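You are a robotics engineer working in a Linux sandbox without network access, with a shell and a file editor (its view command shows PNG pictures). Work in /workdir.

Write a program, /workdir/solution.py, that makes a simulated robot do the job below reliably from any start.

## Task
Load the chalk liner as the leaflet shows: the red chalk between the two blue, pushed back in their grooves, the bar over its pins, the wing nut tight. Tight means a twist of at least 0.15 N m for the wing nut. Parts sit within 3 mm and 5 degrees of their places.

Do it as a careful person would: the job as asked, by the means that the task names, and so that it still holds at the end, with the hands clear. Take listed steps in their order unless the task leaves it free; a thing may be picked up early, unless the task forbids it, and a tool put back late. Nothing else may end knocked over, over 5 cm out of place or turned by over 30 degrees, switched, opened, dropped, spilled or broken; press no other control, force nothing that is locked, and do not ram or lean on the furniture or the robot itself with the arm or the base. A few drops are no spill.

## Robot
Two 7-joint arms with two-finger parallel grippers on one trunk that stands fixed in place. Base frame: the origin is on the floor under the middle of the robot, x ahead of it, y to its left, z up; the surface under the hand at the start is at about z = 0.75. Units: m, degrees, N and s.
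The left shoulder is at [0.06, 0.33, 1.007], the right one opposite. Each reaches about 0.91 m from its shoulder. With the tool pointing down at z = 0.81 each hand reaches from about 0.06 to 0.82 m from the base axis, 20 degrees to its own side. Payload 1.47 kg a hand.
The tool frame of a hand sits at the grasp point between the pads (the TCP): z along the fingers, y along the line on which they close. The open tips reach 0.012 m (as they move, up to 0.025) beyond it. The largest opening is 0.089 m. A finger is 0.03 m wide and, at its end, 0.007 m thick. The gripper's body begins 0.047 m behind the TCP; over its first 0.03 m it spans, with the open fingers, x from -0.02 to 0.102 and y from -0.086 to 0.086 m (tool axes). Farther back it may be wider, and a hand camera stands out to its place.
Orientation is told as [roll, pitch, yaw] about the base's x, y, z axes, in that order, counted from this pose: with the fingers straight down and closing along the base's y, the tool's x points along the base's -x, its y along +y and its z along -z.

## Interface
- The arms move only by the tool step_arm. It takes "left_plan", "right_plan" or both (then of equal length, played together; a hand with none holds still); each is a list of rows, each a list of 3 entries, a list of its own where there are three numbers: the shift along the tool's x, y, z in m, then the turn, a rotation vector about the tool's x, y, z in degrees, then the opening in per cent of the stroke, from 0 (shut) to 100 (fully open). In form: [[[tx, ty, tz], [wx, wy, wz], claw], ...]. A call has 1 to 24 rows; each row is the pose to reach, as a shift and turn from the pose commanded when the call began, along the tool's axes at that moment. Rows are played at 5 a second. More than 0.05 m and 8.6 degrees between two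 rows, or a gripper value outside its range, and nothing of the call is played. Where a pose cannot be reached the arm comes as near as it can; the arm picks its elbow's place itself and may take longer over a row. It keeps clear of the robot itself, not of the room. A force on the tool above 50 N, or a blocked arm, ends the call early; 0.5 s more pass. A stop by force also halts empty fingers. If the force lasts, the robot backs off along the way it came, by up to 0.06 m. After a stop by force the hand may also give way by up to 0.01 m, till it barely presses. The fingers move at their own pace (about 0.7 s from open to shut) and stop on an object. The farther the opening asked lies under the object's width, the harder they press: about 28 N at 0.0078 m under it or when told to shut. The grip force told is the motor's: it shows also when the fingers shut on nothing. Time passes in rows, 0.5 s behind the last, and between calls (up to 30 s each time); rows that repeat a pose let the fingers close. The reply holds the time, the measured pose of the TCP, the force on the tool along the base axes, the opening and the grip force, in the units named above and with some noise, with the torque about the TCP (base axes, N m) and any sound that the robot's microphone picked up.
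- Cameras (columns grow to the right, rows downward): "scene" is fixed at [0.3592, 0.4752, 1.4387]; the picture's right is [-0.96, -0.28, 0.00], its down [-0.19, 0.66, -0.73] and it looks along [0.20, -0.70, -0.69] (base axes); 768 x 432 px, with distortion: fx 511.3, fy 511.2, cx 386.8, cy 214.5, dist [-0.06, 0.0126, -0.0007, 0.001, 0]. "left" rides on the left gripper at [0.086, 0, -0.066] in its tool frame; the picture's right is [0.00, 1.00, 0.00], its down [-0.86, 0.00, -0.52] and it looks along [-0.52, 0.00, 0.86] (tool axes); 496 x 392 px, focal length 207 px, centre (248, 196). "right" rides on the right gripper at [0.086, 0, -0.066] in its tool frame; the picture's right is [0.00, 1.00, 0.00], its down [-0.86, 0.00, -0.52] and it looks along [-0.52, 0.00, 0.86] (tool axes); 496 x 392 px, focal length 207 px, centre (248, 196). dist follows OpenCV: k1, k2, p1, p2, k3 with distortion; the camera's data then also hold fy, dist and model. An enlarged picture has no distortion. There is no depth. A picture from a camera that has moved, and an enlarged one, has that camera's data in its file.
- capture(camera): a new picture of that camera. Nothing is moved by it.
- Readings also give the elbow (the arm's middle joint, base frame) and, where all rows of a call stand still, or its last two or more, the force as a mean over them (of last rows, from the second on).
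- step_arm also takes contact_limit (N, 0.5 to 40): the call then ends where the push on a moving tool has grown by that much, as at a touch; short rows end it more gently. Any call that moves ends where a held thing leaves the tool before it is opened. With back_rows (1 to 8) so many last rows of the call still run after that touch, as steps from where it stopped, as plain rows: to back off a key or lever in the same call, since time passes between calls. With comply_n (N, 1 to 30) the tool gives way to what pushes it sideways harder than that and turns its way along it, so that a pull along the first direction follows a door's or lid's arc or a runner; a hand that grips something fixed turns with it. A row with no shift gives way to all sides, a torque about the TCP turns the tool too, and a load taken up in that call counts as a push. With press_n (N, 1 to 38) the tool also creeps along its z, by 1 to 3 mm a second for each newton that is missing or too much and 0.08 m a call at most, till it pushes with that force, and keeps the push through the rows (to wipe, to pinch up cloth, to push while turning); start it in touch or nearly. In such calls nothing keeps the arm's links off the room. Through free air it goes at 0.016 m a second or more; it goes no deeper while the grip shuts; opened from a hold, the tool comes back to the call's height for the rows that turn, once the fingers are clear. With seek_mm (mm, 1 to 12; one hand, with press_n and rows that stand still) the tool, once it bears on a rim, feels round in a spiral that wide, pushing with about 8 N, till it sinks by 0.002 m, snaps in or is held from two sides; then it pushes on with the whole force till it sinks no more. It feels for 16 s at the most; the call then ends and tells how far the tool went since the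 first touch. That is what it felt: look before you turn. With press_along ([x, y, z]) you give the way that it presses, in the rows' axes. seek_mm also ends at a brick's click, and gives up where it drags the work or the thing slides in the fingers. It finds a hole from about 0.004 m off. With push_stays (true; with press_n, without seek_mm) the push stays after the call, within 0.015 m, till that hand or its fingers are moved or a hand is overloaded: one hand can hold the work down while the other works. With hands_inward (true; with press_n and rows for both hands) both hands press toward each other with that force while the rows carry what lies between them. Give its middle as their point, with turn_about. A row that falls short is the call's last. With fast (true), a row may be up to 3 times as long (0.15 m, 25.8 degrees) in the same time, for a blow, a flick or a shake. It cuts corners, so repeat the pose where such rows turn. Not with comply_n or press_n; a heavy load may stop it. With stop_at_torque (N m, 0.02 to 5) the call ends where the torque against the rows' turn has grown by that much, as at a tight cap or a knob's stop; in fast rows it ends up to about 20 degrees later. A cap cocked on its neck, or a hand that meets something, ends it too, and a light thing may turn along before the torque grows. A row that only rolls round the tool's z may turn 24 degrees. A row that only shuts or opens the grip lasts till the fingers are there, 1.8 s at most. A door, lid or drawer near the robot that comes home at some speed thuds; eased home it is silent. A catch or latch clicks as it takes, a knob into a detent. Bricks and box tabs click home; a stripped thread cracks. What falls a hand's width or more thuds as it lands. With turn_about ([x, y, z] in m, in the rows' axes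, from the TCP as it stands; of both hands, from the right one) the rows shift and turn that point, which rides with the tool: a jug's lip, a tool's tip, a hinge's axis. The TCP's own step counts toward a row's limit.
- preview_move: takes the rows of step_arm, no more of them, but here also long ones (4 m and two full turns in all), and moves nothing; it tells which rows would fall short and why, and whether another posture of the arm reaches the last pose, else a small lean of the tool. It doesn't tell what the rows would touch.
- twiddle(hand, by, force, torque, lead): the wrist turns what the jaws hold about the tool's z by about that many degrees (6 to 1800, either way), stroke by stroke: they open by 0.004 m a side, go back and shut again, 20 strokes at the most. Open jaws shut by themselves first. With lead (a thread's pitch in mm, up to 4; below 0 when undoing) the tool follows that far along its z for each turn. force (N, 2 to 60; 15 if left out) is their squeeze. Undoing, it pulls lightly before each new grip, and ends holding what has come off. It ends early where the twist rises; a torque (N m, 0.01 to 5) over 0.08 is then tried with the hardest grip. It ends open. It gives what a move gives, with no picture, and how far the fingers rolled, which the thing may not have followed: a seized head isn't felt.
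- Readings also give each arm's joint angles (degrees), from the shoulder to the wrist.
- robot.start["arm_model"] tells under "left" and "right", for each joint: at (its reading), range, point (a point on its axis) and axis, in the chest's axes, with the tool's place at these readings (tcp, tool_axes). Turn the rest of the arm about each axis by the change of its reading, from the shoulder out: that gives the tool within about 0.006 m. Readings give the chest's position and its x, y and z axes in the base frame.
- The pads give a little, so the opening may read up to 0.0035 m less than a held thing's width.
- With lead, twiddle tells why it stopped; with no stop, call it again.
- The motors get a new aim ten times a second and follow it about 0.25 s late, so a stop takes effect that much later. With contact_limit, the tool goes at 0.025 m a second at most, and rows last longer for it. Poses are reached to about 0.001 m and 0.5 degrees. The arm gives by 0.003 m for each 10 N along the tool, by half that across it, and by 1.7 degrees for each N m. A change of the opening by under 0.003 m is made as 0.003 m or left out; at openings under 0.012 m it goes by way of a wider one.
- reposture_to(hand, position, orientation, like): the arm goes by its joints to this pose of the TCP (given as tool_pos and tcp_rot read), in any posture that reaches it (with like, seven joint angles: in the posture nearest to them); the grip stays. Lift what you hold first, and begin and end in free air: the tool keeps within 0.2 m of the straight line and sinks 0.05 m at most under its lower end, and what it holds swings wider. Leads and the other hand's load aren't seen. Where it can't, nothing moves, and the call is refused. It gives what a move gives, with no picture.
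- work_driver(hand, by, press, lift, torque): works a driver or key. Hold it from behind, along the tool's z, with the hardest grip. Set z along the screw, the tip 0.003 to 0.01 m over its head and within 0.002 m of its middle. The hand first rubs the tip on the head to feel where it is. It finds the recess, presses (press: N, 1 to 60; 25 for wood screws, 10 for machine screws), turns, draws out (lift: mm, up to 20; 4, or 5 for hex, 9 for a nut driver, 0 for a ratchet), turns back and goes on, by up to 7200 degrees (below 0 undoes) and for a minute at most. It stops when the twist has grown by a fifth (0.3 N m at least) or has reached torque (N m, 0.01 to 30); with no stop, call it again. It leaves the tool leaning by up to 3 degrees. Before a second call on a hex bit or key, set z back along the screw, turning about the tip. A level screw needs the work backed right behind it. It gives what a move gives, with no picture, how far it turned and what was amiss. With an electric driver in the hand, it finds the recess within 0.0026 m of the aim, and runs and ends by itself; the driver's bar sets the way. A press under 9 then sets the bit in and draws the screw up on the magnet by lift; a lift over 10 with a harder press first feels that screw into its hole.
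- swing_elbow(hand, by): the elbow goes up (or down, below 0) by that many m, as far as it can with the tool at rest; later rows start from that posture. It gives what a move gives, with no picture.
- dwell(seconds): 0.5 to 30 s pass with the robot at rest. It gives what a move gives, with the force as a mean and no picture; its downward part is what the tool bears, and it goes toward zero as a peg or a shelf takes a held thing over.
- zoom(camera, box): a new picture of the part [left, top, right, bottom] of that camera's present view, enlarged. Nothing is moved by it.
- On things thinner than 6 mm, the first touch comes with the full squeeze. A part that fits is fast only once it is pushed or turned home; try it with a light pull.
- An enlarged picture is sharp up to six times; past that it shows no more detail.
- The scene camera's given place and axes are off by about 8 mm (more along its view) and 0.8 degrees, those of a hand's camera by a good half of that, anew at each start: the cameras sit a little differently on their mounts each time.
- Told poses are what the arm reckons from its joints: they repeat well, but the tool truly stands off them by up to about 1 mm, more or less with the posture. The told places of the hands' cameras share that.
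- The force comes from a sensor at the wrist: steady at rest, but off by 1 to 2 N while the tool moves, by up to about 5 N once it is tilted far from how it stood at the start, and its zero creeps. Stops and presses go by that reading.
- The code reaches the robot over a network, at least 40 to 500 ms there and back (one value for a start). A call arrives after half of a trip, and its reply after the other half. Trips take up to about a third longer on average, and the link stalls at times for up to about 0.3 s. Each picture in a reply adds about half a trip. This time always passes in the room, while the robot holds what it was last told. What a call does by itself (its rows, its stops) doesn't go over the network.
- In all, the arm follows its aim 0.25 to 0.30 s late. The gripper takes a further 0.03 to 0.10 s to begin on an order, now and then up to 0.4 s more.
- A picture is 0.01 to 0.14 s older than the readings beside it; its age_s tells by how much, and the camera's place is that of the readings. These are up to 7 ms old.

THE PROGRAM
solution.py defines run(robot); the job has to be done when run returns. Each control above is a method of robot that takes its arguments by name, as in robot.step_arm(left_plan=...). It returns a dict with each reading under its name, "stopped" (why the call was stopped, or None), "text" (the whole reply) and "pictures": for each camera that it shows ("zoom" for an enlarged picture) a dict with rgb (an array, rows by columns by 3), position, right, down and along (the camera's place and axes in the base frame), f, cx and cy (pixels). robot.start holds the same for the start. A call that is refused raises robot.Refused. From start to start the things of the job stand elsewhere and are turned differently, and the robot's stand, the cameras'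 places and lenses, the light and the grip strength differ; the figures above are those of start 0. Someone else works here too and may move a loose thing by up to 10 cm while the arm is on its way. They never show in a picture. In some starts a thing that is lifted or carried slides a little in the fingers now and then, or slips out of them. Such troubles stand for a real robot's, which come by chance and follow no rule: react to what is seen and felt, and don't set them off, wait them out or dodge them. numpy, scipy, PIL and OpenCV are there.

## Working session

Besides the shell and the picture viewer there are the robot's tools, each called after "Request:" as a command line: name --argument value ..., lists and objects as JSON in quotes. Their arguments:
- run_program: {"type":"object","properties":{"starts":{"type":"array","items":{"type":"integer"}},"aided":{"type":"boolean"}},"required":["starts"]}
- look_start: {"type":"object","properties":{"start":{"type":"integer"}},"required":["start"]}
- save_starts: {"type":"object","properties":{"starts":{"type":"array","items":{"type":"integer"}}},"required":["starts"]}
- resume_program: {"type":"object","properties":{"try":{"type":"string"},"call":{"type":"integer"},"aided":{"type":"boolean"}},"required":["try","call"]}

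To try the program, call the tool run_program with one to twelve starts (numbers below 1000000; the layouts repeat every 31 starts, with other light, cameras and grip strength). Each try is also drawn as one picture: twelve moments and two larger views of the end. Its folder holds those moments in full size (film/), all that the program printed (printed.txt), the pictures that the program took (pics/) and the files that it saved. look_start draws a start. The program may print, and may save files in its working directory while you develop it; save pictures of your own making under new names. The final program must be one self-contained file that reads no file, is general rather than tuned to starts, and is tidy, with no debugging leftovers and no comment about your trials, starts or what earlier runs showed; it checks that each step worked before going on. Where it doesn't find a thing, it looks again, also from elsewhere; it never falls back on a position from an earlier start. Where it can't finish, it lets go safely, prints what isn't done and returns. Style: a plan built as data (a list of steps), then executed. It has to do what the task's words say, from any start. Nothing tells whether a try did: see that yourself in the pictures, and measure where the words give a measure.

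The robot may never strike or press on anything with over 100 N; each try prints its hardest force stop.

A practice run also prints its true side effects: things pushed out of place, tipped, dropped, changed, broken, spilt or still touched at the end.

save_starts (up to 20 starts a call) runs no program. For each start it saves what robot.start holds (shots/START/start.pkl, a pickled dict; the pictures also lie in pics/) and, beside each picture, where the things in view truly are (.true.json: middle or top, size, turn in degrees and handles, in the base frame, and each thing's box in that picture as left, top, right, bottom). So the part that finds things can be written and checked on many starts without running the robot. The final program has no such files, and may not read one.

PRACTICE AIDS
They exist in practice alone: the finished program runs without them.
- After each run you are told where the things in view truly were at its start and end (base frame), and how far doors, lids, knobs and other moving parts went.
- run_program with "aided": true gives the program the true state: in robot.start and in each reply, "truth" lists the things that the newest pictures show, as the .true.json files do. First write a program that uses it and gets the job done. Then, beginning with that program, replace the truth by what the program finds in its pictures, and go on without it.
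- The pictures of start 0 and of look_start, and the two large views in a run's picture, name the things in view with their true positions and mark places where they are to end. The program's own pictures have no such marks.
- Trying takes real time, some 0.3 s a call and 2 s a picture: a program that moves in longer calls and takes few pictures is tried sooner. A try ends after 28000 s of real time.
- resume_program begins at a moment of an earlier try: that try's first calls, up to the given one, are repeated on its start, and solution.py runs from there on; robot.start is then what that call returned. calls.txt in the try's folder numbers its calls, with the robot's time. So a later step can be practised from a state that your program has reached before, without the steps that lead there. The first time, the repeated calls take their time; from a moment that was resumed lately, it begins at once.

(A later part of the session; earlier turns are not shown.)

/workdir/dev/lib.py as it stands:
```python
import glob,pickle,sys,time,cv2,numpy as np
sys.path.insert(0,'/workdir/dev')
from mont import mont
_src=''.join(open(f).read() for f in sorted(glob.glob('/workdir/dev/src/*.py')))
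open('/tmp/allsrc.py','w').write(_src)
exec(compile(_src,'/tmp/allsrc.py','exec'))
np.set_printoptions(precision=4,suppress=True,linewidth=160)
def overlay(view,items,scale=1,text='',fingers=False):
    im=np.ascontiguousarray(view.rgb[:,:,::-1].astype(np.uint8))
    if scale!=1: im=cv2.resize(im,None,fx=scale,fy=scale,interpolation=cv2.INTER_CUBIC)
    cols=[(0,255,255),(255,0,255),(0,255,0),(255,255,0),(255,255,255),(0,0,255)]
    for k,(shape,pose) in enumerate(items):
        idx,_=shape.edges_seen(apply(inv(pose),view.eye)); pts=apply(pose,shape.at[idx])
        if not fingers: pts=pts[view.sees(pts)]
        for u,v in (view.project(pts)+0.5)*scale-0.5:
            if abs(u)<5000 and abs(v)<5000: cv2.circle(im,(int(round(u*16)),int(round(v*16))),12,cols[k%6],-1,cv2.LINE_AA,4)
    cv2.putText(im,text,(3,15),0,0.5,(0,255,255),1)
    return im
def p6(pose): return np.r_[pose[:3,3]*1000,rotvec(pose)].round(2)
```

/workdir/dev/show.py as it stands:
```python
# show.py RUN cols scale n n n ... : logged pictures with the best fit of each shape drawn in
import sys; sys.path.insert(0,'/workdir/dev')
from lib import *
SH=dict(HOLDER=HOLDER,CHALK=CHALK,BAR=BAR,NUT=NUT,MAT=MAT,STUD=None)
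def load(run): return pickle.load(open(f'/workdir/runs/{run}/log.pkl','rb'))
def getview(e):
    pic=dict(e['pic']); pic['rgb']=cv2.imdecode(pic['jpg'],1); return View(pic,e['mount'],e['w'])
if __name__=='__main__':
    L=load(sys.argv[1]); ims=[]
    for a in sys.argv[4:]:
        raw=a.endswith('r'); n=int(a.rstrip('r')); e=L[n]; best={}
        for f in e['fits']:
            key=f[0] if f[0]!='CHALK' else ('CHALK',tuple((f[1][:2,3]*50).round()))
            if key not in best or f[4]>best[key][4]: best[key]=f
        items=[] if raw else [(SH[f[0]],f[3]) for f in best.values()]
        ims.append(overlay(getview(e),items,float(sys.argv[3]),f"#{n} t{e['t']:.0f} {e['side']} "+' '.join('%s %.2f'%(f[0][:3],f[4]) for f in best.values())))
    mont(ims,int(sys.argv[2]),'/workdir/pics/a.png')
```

Request:
run_program --starts '[1,4,16,17,9,14]' --aided true

```text
start 1: the program ran to its end; ended at 1112 s after 806 calls; force stops 0; side effects: none; picture: runs/033_start1/film.png
truly, at the start (base frame, m): blue chalk middle [0.626, -0.235, 0.775], turned -90.0 degrees; red chalk middle [0.581, -0.235, 0.775], turned -90.0 degrees; blue chalk middle [0.671, -0.235, 0.775], turned -90.0 degrees; clamp bar middle [0.62, 0.17, 0.774], turned 180.0 degrees; wing nut middle [0.701, 0.171, 0.768], turned 28.0 degrees; liner holder middle [0.625, -0.008, 0.781], turned 180.0 degrees; liner parts board middle [0.645, -0.03, 0.764], turned -90.0 degrees; stationery drawer middle [0.414, 0.05, 0.637], slid to 0.0 (shut 0.0, open 0.27)
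truly, at the end (base frame, m): blue chalk middle [0.599, -0.086, 0.778], turned -90.0 degrees; red chalk middle [0.634, -0.086, 0.778], turned 89.0 degrees; clamp bar middle [0.635, -0.046, 0.787], turned 179.0 degrees; wing nut middle [0.635, -0.037, 0.8], turned 27.0 degrees; index card middle [0.71, 0.37, 0.751], turned -87.0 degrees; manila folder cover middle [0.776, -0.521, 0.759], turned to -0.0 degrees (shut 0.0, open 182.0); manila folder middle [0.779, -0.508, 0.757], turned -97.0 degrees; navy folder cover middle [0.777, -0.548, 0.754], turned to -0.0 degrees (shut 0.0, open 182.0); white-clipped folder cover middle [0.789, -0.508, 0.766], turned to -0.0 degrees (shut 0.0, open 182.0); navy folder middle [0.782, -0.535, 0.752], turned -97.0 degrees; white-clipped folder middle [0.795, -0.495, 0.763], turned -98.0 degrees; rubber stamp middle [0.81, 0.38, 0.789], turned -85.0 degrees
truly, parts that move: stationery drawer slides from 0 (shut) to 270 (open) mm: 0 at the start, 0 to 0 on the way, 0 at the end; manila folder cover turns from 0 (shut) to 182 (open) degrees: -0 at the start, -0 to -0 on the way, -0 at the end; white-clipped folder cover turns from 0 (shut) to 182 (open) degrees: -0 at the start, -0 to -0 on the way, -0 at the end; navy folder cover turns from 0 (shut) to 182 (open) degrees: -0 at the start, -0 to -0 on the way, -0 at the end
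 -0.5] M [ 0.1  -0.05  0.02] w 50.4
[1086.6]   see holder #220 score 0.74 n 309 moved [0.5 0.6 0.2] at 633.8 -24.2 763.0 0.1 0.2 -2.1
[1086.6]   on_holder wing nut [ 0.75  0.54 -0.14] 45.2
[1086.6]   on_stud #221 True score 0.66 n 187 1.3 0.3 1.3 0.0 0.1 -135.1 h 0.29 holder 633.8 -24.2 763.0 0.1 0.2 -2.1
[1093.5] STOP right stopped in row 3 (right hand): the torque grew by the amount asked; the commanded pose is now the measured one at [634.7 -36.7 825.1] F [-1.7 -2.8  3.2] M [ 0.1  -0.01 -0.03]
[1093.5]   spin 141 {'press_n': 28, 'stop_at_torque': 0.3} wrist 9 -> 24 moved [ 0.   0.4 -0.1] z 825.1 F [-1.7 -2.8  3.2] M [ 0.1  -0.01 -0.03] w 2.7
[1093.5]     ease z 825.1 F [-1.7 -2.8  3.2] M [ 0.1  -0.01 -0.03]
done: the wing nut tight
[1095.8] == check_all ()
[1095.8]   on_holder blue chalk [-0.8  -0.37 -0.3 ] 1.0
[1098.4]   see holder #222 score 0.79 n 280 moved [-0.1  0.1 -0.1] at 634.5 -23.3 762.9 -0.0 0.3 -0.3
[1098.4]   see blue chalk #222 True score 0.91 n 66 moved [0.7 0.  0.1] at 599.1 -85.5 777.9 -0.0 0.0 89.7
[1098.4]   on_holder blue chalk [-0.13 -0.33 -0.24] 0.1
[1098.4]   on_holder red chalk [-0.24 -0.07 -0.16] 0.4
[1100.1]   see holder #223 score 0.81 n 322 moved [-0.  0.  0.] at 634.4 -23.3 762.9 -0.1 0.2 -0.2
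[1100.1]   see red chalk #223 True score 0.83 n 74 moved [ 0.3 -0.1  0.1] at 634.3 -85.4 777.9 0.1 -0.1 89.3
[1100.1]   on_holder red chalk [ 0.03 -0.19 -0.1 ] 0.5
[1100.1]   on_holder blue chalk [ 0.57 -0.24 -0.17] 0.2
[1101.4]   see holder #224 score 0.81 n 320 moved [-0.   0.3  0. ] at 634.4 -23.0 763.0 -0.1 0.2 -0.2
[1101.4]   see blue chalk #224 True score 0.84 n 82 moved [-0.3 -0.3  0.2] at 669.5 -85.6 778.0 -0.0 0.0 89.8
[1101.4]   on_holder blue chalk [ 0.29 -0.51  0.06] 0.1
[1101.4]   on_holder bar [0.68 0.6  0.05] 0.2
[1102.7]   see holder #225 score 0.82 n 330 moved [ 0.1 -0.1 -0.1] at 634.5 -23.1 762.9 -0.0 0.2 -0.3
[1102.7]   see bar #225 True score 0.81 n 224 moved [-0.1 -0.  -0.3] at 635.1 -45.0 786.7 0.0 0.4 -0.3
[1102.7]   on_holder bar [ 0.63  0.59 -0.23] 0.2
[1102.7]   on_holder wing nut [ 0.24  0.21 -0.11] 28.8
[1104.8]   see holder #226 score 0.78 n 314 moved [ 0.2  0.4 -0.2] at 634.7 -22.7 762.8 0.1 0.1 -0.3
[1104.8]   on_holder wing nut [ 0.24  0.21 -0.11] 28.8
[1104.8]   on_stud #227 True score 0.58 n 214 0.5 -0.0 1.3 1.3 -0.0 -152.6 h 0.57 holder 634.7 -22.7 762.8 0.1 0.1 -0.3
[1104.8]   on_holder wing nut [0.   0.   0.57] 27.4
done: every part seen in its place
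[1104.8] == hands_clear ()
done: the hands clear

start 4: the program ran to its end; ended at 646 s after 472 calls; force stops 0; side effects: none; picture: runs/033_start4/film.png
truly, at the start (base frame, m): blue chalk middle [0.576, -0.135, 0.775], turned -90.0 degrees; red chalk middle [0.531, -0.135, 0.775], turned -90.0 degrees; blue chalk middle [0.621, -0.135, 0.775], turned -90.0 degrees; clamp bar middle [0.57, 0.27, 0.774], turned 180.0 degrees; wing nut middle [0.681, 0.263, 0.768], turned -81.0 degrees; liner holder middle [0.575, 0.092, 0.781], turned 180.0 degrees; liner parts board middle [0.595, 0.07, 0.764], turned -90.0 degrees; stationery drawer middle [0.364, 0.15, 0.637], slid to 0.0 (shut 0.0, open 0.27)
truly, at the end (base frame, m): blue chalk middle [0.554, 0.015, 0.778], turned 92.0 degrees; red chalk middle [0.589, 0.016, 0.778], turned 91.0 degrees; blue chalk middle [0.624, 0.017, 0.778], turned 91.0 degrees; clamp bar middle [0.588, 0.055, 0.787], turned -179.0 degrees; wing nut middle [0.588, 0.065, 0.8], turned -130.0 degrees; index card middle [0.66, 0.47, 0.751], turned -87.0 degrees; navy folder cover middle [0.727, -0.448, 0.754], turned to -0.0 degrees (shut 0.0, open 182.0); manila folder cover middle [0.726, -0.42, 0.759], turned to -0.0 degrees (shut 0.0, open 182.0); white-clipped folder cover middle [0.739, -0.408, 0.766], turned to -0.0 degrees (shut 0.0, open 182.0); rubber stamp middle [0.76, 0.48, 0.789], turned -85.0 degrees; navy folder middle [0.732, -0.435, 0.752], turned -97.0 degrees; white-clipped folder middle [0.745, -0.395, 0.763], turned -98.0 degrees
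truly, parts that move: stationery drawer slides from 0 (shut) to 270 (open) mm: 0 at the start, 0 to 0 on the way, 0 at the end; navy folder cover turns from 0 (shut) to 182 (open) degrees: -0 at the start, -0 to -0 on the way, -0 at the end; manila folder cover turns from 0 (shut) to 182 (open) degrees: -0 at the start, -0 to -0 on the way, -0 at the end; white-clipped folder cover turns from 0 (shut) to 182 (open) degrees: -0 at the start, -0 to -0 on the way, -0 at the end
.2 763.6 -0.0 0.3 -2.4
[ 620.4]   on_holder wing nut [-0.56  1.8  -0.91] 57.9
[ 620.4]   on_stud #117 True score 0.61 n 145 0.6 0.9 1.1 -0.2 -0.4 -123.0 h 0.13 holder 585.3 78.2 763.6 -0.0 0.3 -2.4
[ 626.3] STOP left stopped in row 3 (left hand): the torque grew by the amount asked; the commanded pose is now the measured one at [587.6  64.5 824.8] F [-1.4 -0.1  0.8] M [0.06 0.01 0.02]
[ 626.3]   spin 180 {'press_n': 28, 'stop_at_torque': 0.3} wrist -83 -> -78 moved [ 0.5  0.  -0.4] z 824.8 F [-1.4 -0.1  0.8] M [0.06 0.01 0.02] w 2.9
[ 626.3]     ease z 824.8 F [-1.4 -0.1  0.8] M [0.06 0.01 0.02]
done: the wing nut tight
[ 628.3] == check_all ()
[ 628.3]   on_holder blue chalk [-0.25 -0.71 -0.05] 0.4
[ 631.2]   see holder #118 score 0.74 n 322 moved [-1.3  0.5 -0.2] at 586.5 77.7 763.4 -0.1 0.3 1.8
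[ 631.2]   see blue chalk #118 True score 0.92 n 66 moved [ 0.3 -0.  -0.2] at 553.6 13.9 778.4 0.0 0.0 -88.3
[ 631.2]   on_holder blue chalk [ 0.02 -0.73 -0.27] 0.1
[ 631.2]   on_holder red chalk [-0.01 -0.26 -0.15] 0.2
[ 632.7]   see holder #119 score 0.82 n 363 moved [0.2 0.  0.1] at 586.8 77.7 763.5 -0.1 0.3 1.8
[ 632.7]   see red chalk #119 True score 0.79 n 75 moved [ 0.2 -0.3  0. ] at 589.0 15.2 778.5 0.1 0.1 -88.3
[ 632.7]   on_holder red chalk [ 0.14 -0.53 -0.13] 0.2
[ 632.7]   on_holder blue chalk [ 0.15 -0.83 -0.15] 0.6
[ 633.8]   see holder #120 score 0.80 n 360 moved [ 0.3 -0.  -0.1] at 587.0 77.7 763.3 0.0 0.3 1.8
[ 633.8]   see blue chalk #120 True score 0.88 n 80 moved [-0.2  0.3  0.3] at 624.0 16.3 778.3 0.0 0.0 -88.4
[ 633.8]   on_holder blue chalk [-0.04 -0.51  0.19] 0.2
[ 633.8]   on_holder bar [ 0.31  0.45 -0.01] 0.3
[ 634.9]   see holder #121 score 0.81 n 366 moved [-0.2  0.3  0. ] at 586.8 77.9 763.4 0.0 0.3 1.8
[ 634.9]   see bar #121 True score 0.74 n 227 moved [ 0.3 -0.8  0.1] at 588.2 55.1 787.4 0.1 0.0 1.4
[ 634.9]   on_holder bar [ 0.53 -0.36  0.05] 0.5
[ 634.9]   on_holder wing nut [ 0.19 -0.   -1.37] 52.0
[ 636.1]   see holder #122 score 0.80 n 345 moved [ 0.1 -0.3  0.1] at 586.9 77.7 763.4 -0.1 0.3 1.7
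[ 636.1]   on_holder wing nut [ 0.19 -0.   -1.37] 52.0
[ 636.1]   on_stud #123 True score 0.60 n 211 0.5 -0.0 1.9 0.1 0.3 -132.1 h 1.01 holder 586.9 77.7 763.4 -0.1 0.3 1.7
[ 636.1]   on_holder wing nut [ 0.   -0.    1.01] 47.9
done: every part seen in its place
[ 636.1] == hands_clear ()
[ 645.8]   reposture left [-5.9, -10.1, -16.5, 120.9, -2.8, 68.6, -111.2] -> [-112.3, 48.9, 112.6, 117.7, -44.2, 86.8, -77.2]
done: the hands clear

start 16: the program ran to its end; ended at 696 s after 477 calls; force stops 0; side effects: none; picture: runs/033_start16/film.png
truly, at the start (base frame, m): blue chalk middle [0.626, -0.185, 0.775], turned -90.0 degrees; red chalk middle [0.581, -0.185, 0.775], turned -90.0 degrees; blue chalk middle [0.671, -0.185, 0.775], turned -90.0 degrees; clamp bar middle [0.62, 0.22, 0.774], turned 180.0 degrees; wing nut middle [0.732, 0.215, 0.768], turned -109.0 degrees; liner holder middle [0.625, 0.042, 0.781], turned 180.0 degrees
truly, at the end (base frame, m): blue chalk middle [0.671, -0.032, 0.778], turned 97.0 degrees; red chalk middle [0.636, -0.037, 0.778], turned 97.0 degrees; clamp bar middle [0.632, 0.002, 0.787], turned -173.0 degrees; wing nut middle [0.63, 0.012, 0.8], turned -131.0 degrees; index card middle [0.71, 0.42, 0.751], turned -87.0 degrees; manila folder cover middle [0.776, -0.471, 0.759], turned to -0.0 degrees (shut 0.0, open 182.0); navy folder cover middle [0.777, -0.498, 0.754], turned to -0.0 degrees (shut 0.0, open 182.0); white-clipped folder cover middle [0.789, -0.458, 0.766], turned to -0.0 degrees (shut 0.0, open 182.0); navy folder middle [0.782, -0.485, 0.752], turned -97.0 degrees; cleaning drawer middle [0.413, -0.7, 0.637], slid to 0.0 (shut 0.0, open 0.27); white-clipped folder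 middle [0.795, -0.445, 0.763], turned -98.0 degrees; rubber stamp middle [0.81, 0.43, 0.789], turned -85.0 degrees
truly, parts that move: manila folder cover turns from 0 (shut) to 182 (open) degrees: -0 at the start, -0 to -0 on the way, -0 at the end; navy folder cover turns from 0 (shut) to 182 (open) degrees: -0 at the start, -0 to -0 on the way, -0 at the end; white-clipped folder cover turns from 0 (shut) to 182 (open) degrees: -0 at the start, -0 to -0 on the way, -0 at the end; cleaning drawer slides from 0 (shut) to 270 (open) mm: 0 at the start, 0 to 0 on the way, 0 at the end; stationery drawer slides from 0 (shut) to 270 (open) mm: 0 at the start, 0 to 0 on the way, 0 at the end
.1 2.4
[ 667.8]   on_holder wing nut [ 1.1  -0.05 -2.36] 51.5
[ 667.8]   on_stud #108 True score 0.65 n 187 0.8 0.8 1.4 -0.2 -0.0 -128.6 h 0.30 holder 634.2 24.7 763.6 0.1 -0.1 2.4
[ 674.1] STOP left stopped in row 3 (left hand): the torque grew by the amount asked; the commanded pose is now the measured one at [637.4  10.1 826.1] F [-2.8  1.7  2.2] M [-0.12  0.01 -0.02]
[ 674.1]   spin 180 {'press_n': 28, 'stop_at_torque': 0.3} wrist -81 -> -77 moved [ 1.1  0.1 -0.1] z 826.1 F [-2.8  1.7  2.2] M [-0.12  0.01 -0.02] w 2.8
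[ 674.1]     ease z 826.1 F [-2.8  1.7  2.2] M [-0.12  0.01 -0.02]
done: the wing nut tight
[ 677.8] == check_all ()
[ 677.8]   on_holder blue chalk [-0.17 -0.81  0.19] 0.2
[ 680.1]   see holder #109 score 0.69 n 315 moved [-0.9 -0.4 -0.2] at 629.7 26.1 763.4 -0.1 0.2 7.0
[ 680.1]   see blue chalk #109 True score 0.88 n 66 moved [-0.   0.4 -0.4] at 602.5 -40.1 778.4 -0.0 -0.0 -83.9
[ 680.1]   on_holder blue chalk [-0.16 -0.42 -0.26] 0.9
[ 680.1]   on_holder red chalk [-0.24 -0.24 -0.09] 0.3
[ 681.8]   see holder #110 score 0.82 n 337 moved [-0.2  0.1  0.1] at 629.5 26.2 763.5 -0.1 0.3 7.0
[ 681.8]   see red chalk #110 True score 0.83 n 80 moved [-0.4  0.2 -0.1] at 636.5 -35.4 778.5 0.0 0.0 -82.9
[ 681.8]   on_holder red chalk [-0.61  0.   -0.14] 0.2
[ 681.8]   on_holder blue chalk [ 0.32 -0.24 -0.3 ] 1.2
[ 683.3]   see holder #111 score 0.79 n 397 moved [ 0.3 -0.1  0. ] at 629.7 26.1 763.5 0.1 0.2 6.9
[ 683.3]   see blue chalk #111 True score 0.77 n 80 moved [-0.  -0.   0.5] at 672.3 -31.5 778.5 0.0 0.0 -82.7
[ 683.3]   on_holder blue chalk [ 0.28 -0.25  0.2 ] 0.4
[ 683.3]   on_holder bar [ 0.43 -0.3   0.02] 0.5
[ 684.8]   see holder #112 score 0.82 n 413 moved [-0.2  0.4 -0.1] at 629.5 26.5 763.5 -0.1 0.2 7.0
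[ 684.8]   see bar #112 True score 0.84 n 226 moved [-0.1  0.1  0.1] at 632.7 4.0 787.7 0.1 0.1 7.0
[ 684.8]   on_holder bar [ 0.32 -0.22  0.15] 0.2
[ 684.8]   on_holder wing nut [ 0.42 -0.36 -0.08] 46.7
[ 686.8]   see holder #113 score 0.81 n 383 moved [-0.3 -0.5  0.1] at 629.2 26.0 763.6 -0.2 0.1 7.0
[ 686.8]   on_holder wing nut [ 0.42 -0.36 -0.08] 46.7
[ 686.8]   on_stud #114 True score 0.58 n 205 0.1 -0.1 1.0 -0.2 0.7 -137.7 h 0.69 holder 629.2 26.0 763.6 -0.2 0.1 7.0
[ 686.8]   on_holder wing nut [ 0.   -0.    0.69] 42.3
done: every part seen in its place
[ 686.8] == hands_clear ()
[ 695.5]   reposture left [-14.1, -9.9, -8.8, 120.8, -1.5, 68.9, -112.1] -> [-111.8, 48.8, 112.3, 117.5, -44.4, 87.2, -77.1]
done: the hands clear

start 17: the program ran to its end; ended at 798 s after 596 calls; force stops 0; side effects: none; picture: runs/033_start17/film.png
truly, at the start (base frame, m): blue chalk middle [0.626, -0.235, 0.775], turned -90.0 degrees; red chalk middle [0.581, -0.235, 0.775], turned -90.0 degrees; blue chalk middle [0.671, -0.235, 0.775], turned -90.0 degrees; clamp bar middle [0.62, 0.17, 0.774], turned 180.0 degrees; wing nut middle [0.715, 0.185, 0.768], turned 97.0 degrees; liner holder middle [0.625, -0.008, 0.781], turned 180.0 degrees; liner parts board middle [0.645, -0.03, 0.764], turned -90.0 degrees; stationery drawer middle [0.414, 0.05, 0.637], slid to 0.0 (shut 0.0, open 0.27)
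truly, at the end (base frame, m): blue chalk middle [0.591, -0.087, 0.778], turned -90.0 degrees; red chalk middle [0.625, -0.086, 0.778], turned 90.0 degrees; blue chalk middle [0.661, -0.086, 0.778], turned 90.0 degrees; clamp bar middle [0.625, -0.047, 0.787], turned -180.0 degrees; wing nut middle [0.716, 0.183, 0.768], turned 97.0 degrees; index card middle [0.71, 0.37, 0.751], turned -87.0 degrees; manila folder cover middle [0.776, -0.521, 0.759], turned to -0.0 degrees (shut 0.0, open 182.0); navy folder cover middle [0.777, -0.548, 0.754], turned to -0.0 degrees (shut 0.0, open 182.0); white-clipped folder cover middle [0.789, -0.508, 0.766], turned to -0.0 degrees (shut 0.0, open 182.0); navy folder middle [0.782, -0.535, 0.752], turned -97.0 degrees; white-clipped folder middle [0.795, -0.495, 0.763], turned -98.0 degrees; rubber stamp middle [0.81, 0.38, 0.789], turned -85.0 degrees
truly, parts that move: stationery drawer slides from 0 (shut) to 270 (open) mm: 0 at the start, 0 to 0 on the way, 0 at the end; manila folder cover turns from 0 (shut) to 182 (open) degrees: -0 at the start, -0 to -0 on the way, -0 at the end; navy folder cover turns from 0 (shut) to 182 (open) degrees: -0 at the start, -0 to -0 on the way, -0 at the end; white-clipped folder cover turns from 0 (shut) to 182 (open) degrees: -0 at the start, -0 to -0 on the way, -0 at the end
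 762.6]   see holder #233 score 0.68 n 386 moved [-0.1  0.1  0. ] at 625.7 -24.2 763.5 -0.3 0.3 0.8
[ 762.6]   see red chalk #233 True score 0.79 n 77 moved [ 0.  -0.1 -0. ] at 626.1 -86.3 778.5 0.0 0.0 -89.8
[ 762.6]   on_holder red chalk [-0.44 -0.25 -0.33] 0.6
done: the red chalk back in the middle groove
[ 762.6] == seat_chalk (0,)
[ 762.6]   on_holder blue chalk [-0.07 -0.87 -0.56] 0.5
[ 763.9]   see holder #234 score 0.69 n 386 moved [-0.1  0.1 -0. ] at 625.6 -24.1 763.5 -0.2 0.3 0.8
[ 763.9]   see blue chalk #234 True score 0.75 n 66 moved [ 0.1 -0.2  0.1] at 591.5 -87.5 778.5 -0.0 0.0 90.3
[ 763.9]   on_holder blue chalk [-0.01 -1.03 -0.44] 0.5
done: a blue chalk back in the near groove
[ 763.9] == seat_bar ()
[ 763.9]   on_holder bar [ 0.16 -0.36  0.03] 0.3
[ 765.2]   see holder #235 score 0.68 n 371 moved [ 0.4 -0.1  0.1] at 625.9 -24.1 763.6 -0.4 0.4 0.8
[ 765.2]   see bar #235 True score 0.76 n 190 moved [-0.   0.   0.2] at 626.5 -46.8 787.9 0.0 0.3 0.6
[ 765.2]   on_holder bar [ 0.15 -0.36  0.19] 0.4
done: the bar over its pins
[ 765.2] == check_chalks ()
[ 765.2]   on_holder blue chalk [-0.01 -1.03 -0.44] 0.5
[ 766.5]   see holder #236 score 0.68 n 382 moved [ 0.  -0.2 -0.1] at 625.9 -24.3 763.5 -0.3 0.3 0.8
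[ 766.5]   see blue chalk #236 True score 0.74 n 66 moved [-0.1 -0.  -0. ] at 591.8 -87.7 778.5 -0.0 0.0 90.3
[ 766.5]   on_holder blue chalk [-0.08 -1.07 -0.48] 0.5
[ 766.5]   on_holder red chalk [-0.44 -0.25 -0.33] 0.6
[ 767.8]   see holder #237 score 0.69 n 384 moved [-0.2 -0.3  0. ] at 625.7 -24.6 763.5 -0.3 0.3 0.8
[ 767.8]   see red chalk #237 True score 0.81 n 77 moved [-0. -0. -0.] at 626.2 -86.8 778.5 0.0 0.0 -89.7
[ 767.8]   on_holder red chalk [-0.49 -0.29 -0.35] 0.6
[ 767.8]   on_holder blue chalk [ 0.15 -0.91 -0.11] 0.3
[ 769.2]   see holder #238 score 0.68 n 383 moved [-0.1  0.1  0. ] at 625.6 -24.5 763.5 -0.3 0.4 0.8
[ 769.2]   see blue chalk #238 True score 0.75 n 79 moved [0. 0. 0.] at 661.7 -86.9 778.5 -0.0 -0.0 -89.2
[ 769.2]   on_holder blue chalk [ 0.15 -0.91 -0.1 ] 0.3
done: the chalks still right back
[ 769.2] == start_nut ()
[ 781.3]   reposture right [-30.6, -10.0, 6.6, 121.0, 1.4, 68.9, -114.8] -> [-112.1, 48.7, 112.5, 117.6, -44.2, 87.0, -77.0]
  setback: the wing nut is nowhere to be seen
[ 793.5] == make_safe ()
[ 793.5] == hands_clear ()
NOT DONE: the wing nut on its thread; the wing nut run down; the chalks right back before they are clamped; the wing nut tight; every part seen in its place; the hands clear

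start 9: the program ran to its end; ended at 709 s after 517 calls; force stops 0; side effects: none; picture: runs/033_start9/film.png
truly, at the start (base frame, m): blue chalk middle [0.576, -0.285, 0.775], turned -90.0 degrees; red chalk middle [0.531, -0.285, 0.775], turned -90.0 degrees; blue chalk middle [0.621, -0.285, 0.775], turned -90.0 degrees; clamp bar middle [0.57, 0.12, 0.774], turned 180.0 degrees; wing nut middle [0.683, 0.137, 0.768], turned -136.0 degrees; liner holder middle [0.575, -0.058, 0.781], turned 180.0 degrees; liner parts board middle [0.595, -0.08, 0.764], turned -90.0 degrees
truly, at the end (base frame, m): blue chalk middle [0.547, -0.13, 0.778], turned 92.0 degrees; red chalk middle [0.582, -0.128, 0.778], turned -88.0 degrees; blue chalk middle [0.617, -0.127, 0.778], turned 92.0 degrees; clamp bar middle [0.581, -0.088, 0.787], turned -178.0 degrees; wing nut middle [0.58, -0.079, 0.8], turned -140.0 degrees; index card middle [0.66, 0.32, 0.751], turned -87.0 degrees; manila folder cover middle [0.726, -0.57, 0.759], turned to -0.0 degrees (shut 0.0, open 182.0); white-clipped folder cover middle [0.739, -0.558, 0.766], turned to -0.0 degrees (shut 0.0, open 182.0); white-clipped folder middle [0.745, -0.545, 0.763], turned -98.0 degrees; navy folder cover middle [0.727, -0.598, 0.754], turned to -0.0 degrees (shut 0.0, open 182.0); navy folder middle [0.732, -0.585, 0.752], turned -97.0 degrees
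truly, parts that move: manila folder cover turns from 0 (shut) to 182 (open) degrees: -0 at the start, -0 to -0 on the way, -0 at the end; white-clipped folder cover turns from 0 (shut) to 182 (open) degrees: -0 at the start, -0 to -0 on the way, -0 at the end; navy folder cover turns from 0 (shut) to 182 (open) degrees: -0 at the start, -0 to -0 on the way, -0 at the end; stationery drawer slides from 0 (shut) to 270 (open) mm: 0 at the start, 0 to 0 on the way, 0 at the end
2 0.1 -1.1
[ 685.6]   on_holder wing nut [-0.21 -0.36 -1.27] 48.0
[ 685.6]   on_stud #113 True score 0.62 n 188 0.8 0.5 1.5 -0.1 0.4 -135.5 h 0.67 holder 579.8 -67.0 763.6 -0.2 0.1 -1.1
[ 691.7] STOP right stopped in row 2 (right hand): the torque grew by the amount asked; the commanded pose is now the measured one at [580.9 -79.3 825.4] F [-1.4 -0.3  1.1] M [-0.06 -0.11 -0.03]
[ 691.7]   spin 147 {'press_n': 28, 'stop_at_torque': 0.3} wrist 3 -> 6 moved [0.9 0.3 0.1] z 825.4 F [-1.4 -0.3  1.1] M [-0.06 -0.11 -0.03] w 2.6
[ 691.7]     ease z 825.4 F [-1.4 -0.3  1.1] M [-0.06 -0.11 -0.03]
done: the wing nut tight
[ 693.8] == check_all ()
[ 693.8]   on_holder blue chalk [ 0.16 -0.63 -0.26] 0.4
[ 696.5]   see holder #114 score 0.68 n 322 moved [ 1.  -2.  -0.4] at 582.4 -67.7 763.3 -0.1 0.3 0.2
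[ 696.5]   see blue chalk #114 True score 0.84 n 65 moved [-0.4  0.3  0. ] at 547.4 -130.1 778.3 -0.0 0.0 89.5
[ 696.5]   on_holder blue chalk [-0.28 -0.3  -0.22] 0.7
[ 696.5]   on_holder red chalk [ 0.07 -0.1  -0.31] 0.3
[ 697.7]   see holder #115 score 0.72 n 373 moved [0.5 0.1 0.1] at 582.9 -67.7 763.3 -0.1 0.1 0.2
[ 697.7]   see red chalk #115 True score 0.86 n 76 moved [-0.5 -0.   0.2] at 582.7 -129.8 778.3 0.0 -0.0 89.5
[ 697.7]   on_holder red chalk [-0.4  -0.13 -0.13] 0.8
[ 697.7]   on_holder blue chalk [ 0.31 -0.73 -0.4 ] 0.6
[ 698.8]   see holder #116 score 0.77 n 366 moved [-0.1 -0.   0.1] at 582.7 -67.7 763.4 -0.2 0.2 0.2
[ 698.8]   see blue chalk #116 True score 0.80 n 78 moved [-0.3  0.   0.3] at 618.1 -130.2 778.4 -0.0 0.0 89.8
[ 698.8]   on_holder blue chalk [ 0.03 -0.72 -0.11] 0.5
[ 698.8]   on_holder bar [-0.32  0.24  0.43] 0.6
[ 700.0]   see holder #117 score 0.76 n 366 moved [-0.2  0.1 -0. ] at 582.5 -67.6 763.4 -0.2 0.2 0.3
[ 700.0]   see bar #117 True score 0.80 n 172 moved [ 1.   0.3 -0.3] at 583.4 -89.5 787.6 0.1 0.3 0.0
[ 700.0]   on_holder bar [0.71 0.49 0.15] 0.4
[ 700.0]   on_holder wing nut [ 0.33 -0.16 -1.03] 41.0
[ 701.2]   see holder #118 score 0.73 n 358 moved [-1.2  0.5 -0.1] at 581.4 -67.0 763.3 -0.1 0.1 0.2
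[ 701.2]   on_holder wing nut [ 0.33 -0.16 -1.03] 41.0
[ 701.2]   on_stud #119 True score 0.63 n 212 0.6 0.0 1.5 1.0 1.4 -142.1 h 0.60 holder 581.4 -67.0 763.3 -0.1 0.1 0.2
[ 701.2]   on_holder wing nut [ 0.  -0.   0.6] 37.8
done: every part seen in its place
[ 701.2] == hands_clear ()
[ 709.3]   reposture right [-50.1, -10.5, 24.5, 120.3, 4.8, 69.4, -117.7] -> [-112.1, 48.4, 112.4, 117.5, -43.9, 87.0, -77.4]
done: the hands clear

start 14: the program ran to its end; ended at 905 s after 531 calls; force stops 0; side effects: none; picture: runs/033_start14/film.png
truly, at the start (base frame, m): blue chalk middle [0.726, -0.335, 0.775], turned -90.0 degrees; red chalk middle [0.681, -0.335, 0.775], turned -90.0 degrees; blue chalk middle [0.771, -0.335, 0.775], turned -90.0 degrees; clamp bar middle [0.72, 0.07, 0.774], turned -180.0 degrees; wing nut middle [0.825, 0.058, 0.768], turned 71.0 degrees
truly, at the end (base frame, m): blue chalk middle [0.768, -0.183, 0.778], turned 91.0 degrees; red chalk middle [0.733, -0.184, 0.778], turned 92.0 degrees; blue chalk middle [0.698, -0.185, 0.778], turned 92.0 degrees; clamp bar middle [0.732, -0.144, 0.787], turned -178.0 degrees; wing nut middle [0.732, -0.135, 0.8], turned 113.0 degrees
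truly, parts that move: stationery drawer slides from 0 (shut) to 270 (open) mm: 0 at the start, 0 to 0 on the way, 0 at the end; white-clipped folder cover turns from 0 (shut) to 182 (open) degrees: -0 at the start, -0 to -0 on the way, -0 at the end; navy folder cover turns from 0 (shut) to 182 (open) degrees: -0 at the start, -0 to -0 on the way, -0 at the end
.2]   on_holder wing nut [-0.51  1.39 -0.78] 54.2
[ 870.2]   on_stud #115 True score 0.62 n 145 -0.2 0.7 1.1 0.2 -0.3 -55.4 h 0.41 holder 733.1 -118.6 763.7 0.0 -0.0 0.3
[ 878.4] STOP right stopped in row 3 (right hand): the torque grew by the amount asked; the commanded pose is now the measured one at [ 736.  -131.1  826.8] F [-1.1 -1.   3.3] M [ 0.04  0.02 -0.03]
[ 878.4]   spin 180 {'press_n': 28, 'stop_at_torque': 0.3} wrist -101 -> -90 moved [ 1.1  0.5 -0.1] z 826.8 F [-1.1 -1.   3.3] M [ 0.04  0.02 -0.03] w 2.7
[ 878.4]     ease z 826.8 F [-1.1 -1.   3.3] M [ 0.04  0.02 -0.03]
done: the wing nut tight
[ 882.7] == check_all ()
[ 882.7]   on_holder blue chalk [ 0.04 -0.21 -0.16] 0.1
[ 885.9]   see holder #116 score 0.75 n 253 moved [-0.1 -0.4 -0.1] at 730.4 -121.4 763.6 -0.4 0.0 1.7
[ 885.9]   see blue chalk #116 True score 0.90 n 68 moved [ 0.2 -0.3 -0.3] at 697.5 -184.8 778.6 0.0 0.0 -88.1
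[ 885.9]   on_holder blue chalk [ 0.21 -0.51 -0.46] 0.5
[ 885.9]   on_holder red chalk [-0.34 -0.46  0.12] 0.5
[ 887.7]   see holder #117 score 0.75 n 281 moved [ 0.   0.1 -0.1] at 730.4 -121.4 763.5 -0.3 0.0 1.7
[ 887.7]   see red chalk #117 True score 0.90 n 76 moved [ 0.5  0.2 -0.4] at 732.4 -183.6 778.4 0.0 0.0 -87.8
[ 887.7]   on_holder red chalk [ 0.13 -0.29 -0.29] 0.6
[ 887.7]   on_holder blue chalk [ 0.08 -0.47  0.31] 0.3
[ 889.6]   see holder #118 score 0.74 n 289 moved [-0.  -0.1  0. ] at 730.4 -121.4 763.5 -0.3 0.0 1.7
[ 889.6]   see blue chalk #118 True score 0.79 n 76 moved [ 0.1  0.  -0.6] at 767.4 -182.7 778.5 0.0 0.0 -88.0
[ 889.6]   on_holder blue chalk [ 0.2  -0.43 -0.32] 0.5
[ 889.6]   on_holder bar [0.06 0.04 0.06] 0.5
[ 891.4]   see holder #119 score 0.73 n 286 moved [ 0.1 -0.  -0. ] at 730.5 -121.5 763.5 -0.3 0.0 1.7
[ 891.4]   see bar #119 True score 0.87 n 177 moved [ 0.2 -0.1 -0.1] at 731.4 -143.9 787.6 0.1 0.0 1.7
[ 891.4]   on_holder bar [ 0.26 -0.04 -0.03] 0.4
[ 891.4]   on_holder wing nut [0.72 0.26 0.02] 66.9
[ 893.6]   see holder #120 score 0.72 n 327 moved [-0.2 -0.2 -0.1] at 730.3 -121.6 763.4 -0.3 0.2 1.7
[ 893.6]   on_holder wing nut [0.72 0.26 0.02] 66.9
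[ 893.6]   on_stud #121 True score 0.61 n 214 0.1 0.5 1.7 1.1 1.2 -68.5 h 0.91 holder 730.3 -121.6 763.4 -0.3 0.2 1.7
[ 893.6]   on_holder wing nut [-0.    0.    0.91] 68.5
done: every part seen in its place
[ 893.6] == hands_clear ()
[ 904.8]   reposture right [-23.5, -9.7, -0.2, 120.7, 0.1, 69.0, -114.0] -> [-111.8, 49.0, 112.3, 117.3, -44.3, 87.4, -77.1]
done: the hands clear
```

```bash
cd /workdir; grep -v on_holder runs/033_start17/printed.txt | grep -A14 "== start_nut" | cut -c1-170 | head -24; echo; for s in 1 4 16 9 14; do echo "--- $s"; grep -E "setback|FAULT|rake|scoop" runs/033_start$s/printed.txt | cut -c1-150; done; python3 - <<'E'
import pickle,numpy as np
L=pickle.load(open('/workdir/runs/033_start17/log.pkl','rb'))
for n,e in enumerate(L[:60]):
    f=[f for f in e['fits'] if f[0]=='NUT']
    if f: print(n,e['t'],e['side'],len(f),'best %.2f'%max(x[4] for x in f),(max(f,key=lambda x:x[4])[3][:3,3]*1000).round())
    elif n>36: print(n,e['t'],e['side'],'-',len(e['fits']))
E
```

```text
[ 311.5] == start_nut ()
  setback: the wing nut is nowhere to be seen
[ 333.8] == make_safe ()
[ 333.8] == ready_holder ()
[ 342.3]   confirm holder #65 True best 0.67 625.9 -24.3 763.5 -0.2 0.3 0.7
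[ 344.0]   see holder #66 score 0.69 n 377 moved [-0.3 -0.  -0. ] at 625.6 -24.3 763.5 -0.3 0.3 0.8
[ 344.0]   see bar #66 True score 0.76 n 189 moved [ 0.3 -0.  -0.1] at 626.3 -47.1 788.1 -0.0 0.1 0.6
done: the holder found and clear
[ 344.0] == seat_chalk (2,)
[ 346.6]   see holder #67 score 0.68 n 375 moved [ 0.1 -0.1  0. ] at 625.8 -24.4 763.5 -0.2 0.4 0.8
[ 346.6]   see blue chalk #67 True score 0.74 n 80 moved [-0.2 -0.3  0.5] at 661.8 -86.6 778.5 -0.0 -0.0 -89.2
done: a blue chalk back in the far groove
[ 346.6] == seat_chalk (1,)
[ 348.0]   see holder #68 score 0.68 n 376 moved [-0.1  0.3 -0. ] at 625.6 -24.2 763.5 -0.3 0.4 0.7
[ 348.0]   see red chalk #68 True score 0.77 n 80 moved [-0.2  0.1 -0.2] at 626.1 -86.3 778.5 0.0 0.0 -89.7
--
[ 355.0] == start_nut ()
  setback: the wing nut is nowhere to be seen
[ 372.1] == make_safe ()
[ 372.1] == ready_holder ()
[ 374.5]   confirm holder #80 True best 0.66 626.2 -24.6 763.6 -0.1 0.2 0.7
[ 377.1]   see holder #81 score 0.67 n 376 moved [-0.5  0.1 -0.1] at 625.7 -24.4 763.5 -0.2 0.4 0.7
[ 377.1]   see bar #81 True score 0.75 n 187 moved [-0.  0. -0.] at 626.3 -47.1 787.6 -0.0 0.4 0.7
done: the holder found and clear

--- 1
  setback: the right hand was stopped: stopped in row 12 (right hand): the held thing left the tool; the commanded pose is now the measured one
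  setback: the right hand was stopped: stopped in row 10 (right hand): the held thing left the tool; the commanded pose is now the measured one
  setback: there is no room beside the blue chalk
  setback: there is no room beside the blue chalk
  setback: the wing nut has rolled
  setback: the left hand was stopped: stopped in row 6 (left hand): the held thing left the tool; the commanded pose is now the measured one
  setback: the left hand was stopped: stopped in row 1 (left hand): the held thing left the tool; the commanded pose is now the measured one
  setback: the wing nut is no longer where it was
  setback: the right hand was stopped: stopped in row 2 (right hand): the held thing left the tool; the commanded pose is now the measured one
  setback: the blue chalk is not back in its groove
--- 4
  setback: the wing nut is nowhere to be seen
[ 319.3] scoop wing nut
--- 16
[ 288.5] scoop wing nut
  setback: the wing nut has rolled
--- 9
  setback: there is no room beside the red chalk
  setback: there is no room beside the blue chalk
[ 281.4] scoop wing nut
--- 14
  setback: the bar is no longer where it was
[ 390.5] scoop wing nut
[ 390.5] rake wing nut
[ 409.9]   raked left 807.1 59.5 828.6 163.2 -28.6 52.7 [-13.  73.  60.  67. -83.  40.  37.]
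[ 419.7] scoop wing nut
37 224.4 right - 1
38 226.7 right - 2
39 228.1 right - 2
40 230.4 right - 1
41 237.2 right - 1
42 241.1 right - 1
43 244.8 right - 2
44 249.9 right - 3
45 252.6 right - 3
46 255.9 right - 3
47 263.3 right - 2
48 265.7 right - 17
49 278.2 left - 1
50 282.1 left - 1
51 285.8 left - 2
52 290.3 left - 3
53 291.9 left - 3
54 297.0 left - 3
55 307.5 left - 2
56 308.9 left - 2
57 310.2 left - 2
58 311.5 left - 2
59 314.0 left - 1
```

```bash
cd /workdir; python3 dev/show.py 033_start17 3 1 59 60 61 62 63 64; cp pics/a.png pics/b.png;  python3 - <<'E'
import pickle,numpy as np
L=pickle.load(open('/workdir/runs/033_start4/log.pkl','rb'))
for n,e in enumerate(L[:75]):
    f=[f for f in e['fits'] if f[0]=='NUT']
    if f: print(n,e['t'],e['side'],len(f),'best %.2f'%max(x[4] for x in f),(max(f,key=lambda x:x[4])[3][:3,3]*1000).round())
    elif n>40: print(n,e['t'],e['side'],'-',len(e['fits']))
E
```

```text
41 236.6 left - 2
42 237.7 left - 2
43 239.8 left 59 best 0.64 [690. 263. 769.]
44 244.9 left 54 best 0.65 [689. 262. 769.]
45 249.3 left 57 best 0.65 [690. 263. 769.]
46 254.7 left - 1
47 256.6 left - 1
48 258.8 left - 1
49 269.4 left - 1
50 276.2 left - 1
51 278.2 left - 1
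52 280.4 left - 1
53 281.8 left - 2
54 282.9 left - 2
55 284.0 left - 2
56 285.1 left - 2
57 286.2 left - 2
58 287.3 left - 2
59 288.4 left - 2
60 289.5 left - 2
61 291.0 left 54 best 0.60 [689. 262. 769.]
62 295.8 left 57 best 0.63 [690. 262. 769.]
63 301.9 left - 1
64 313.2 left 54 best 0.62 [687. 260. 769.]
65 319.3 left 57 best 0.59 [690. 263. 769.]
66 330.0 left 3 best 0.64 [689. 263. 769.]
67 332.8 left 3 best 0.64 [689. 263. 769.]
68 350.1 left 57 best 0.52 [410. 142. 760.]
69 354.5 left 56 best 0.55 [410. 143. 757.]
70 360.9 left 1 best 0.60 [409. 142. 760.]
71 363.5 left 1 best 0.61 [410. 142. 760.]
72 366.3 left 2 best 0.63 [410. 142. 775.]
73 370.8 left 2 best 0.67 [496. 209. 791.]
74 379.9 left 57 best 0.63 [496. 208. 769.]
```

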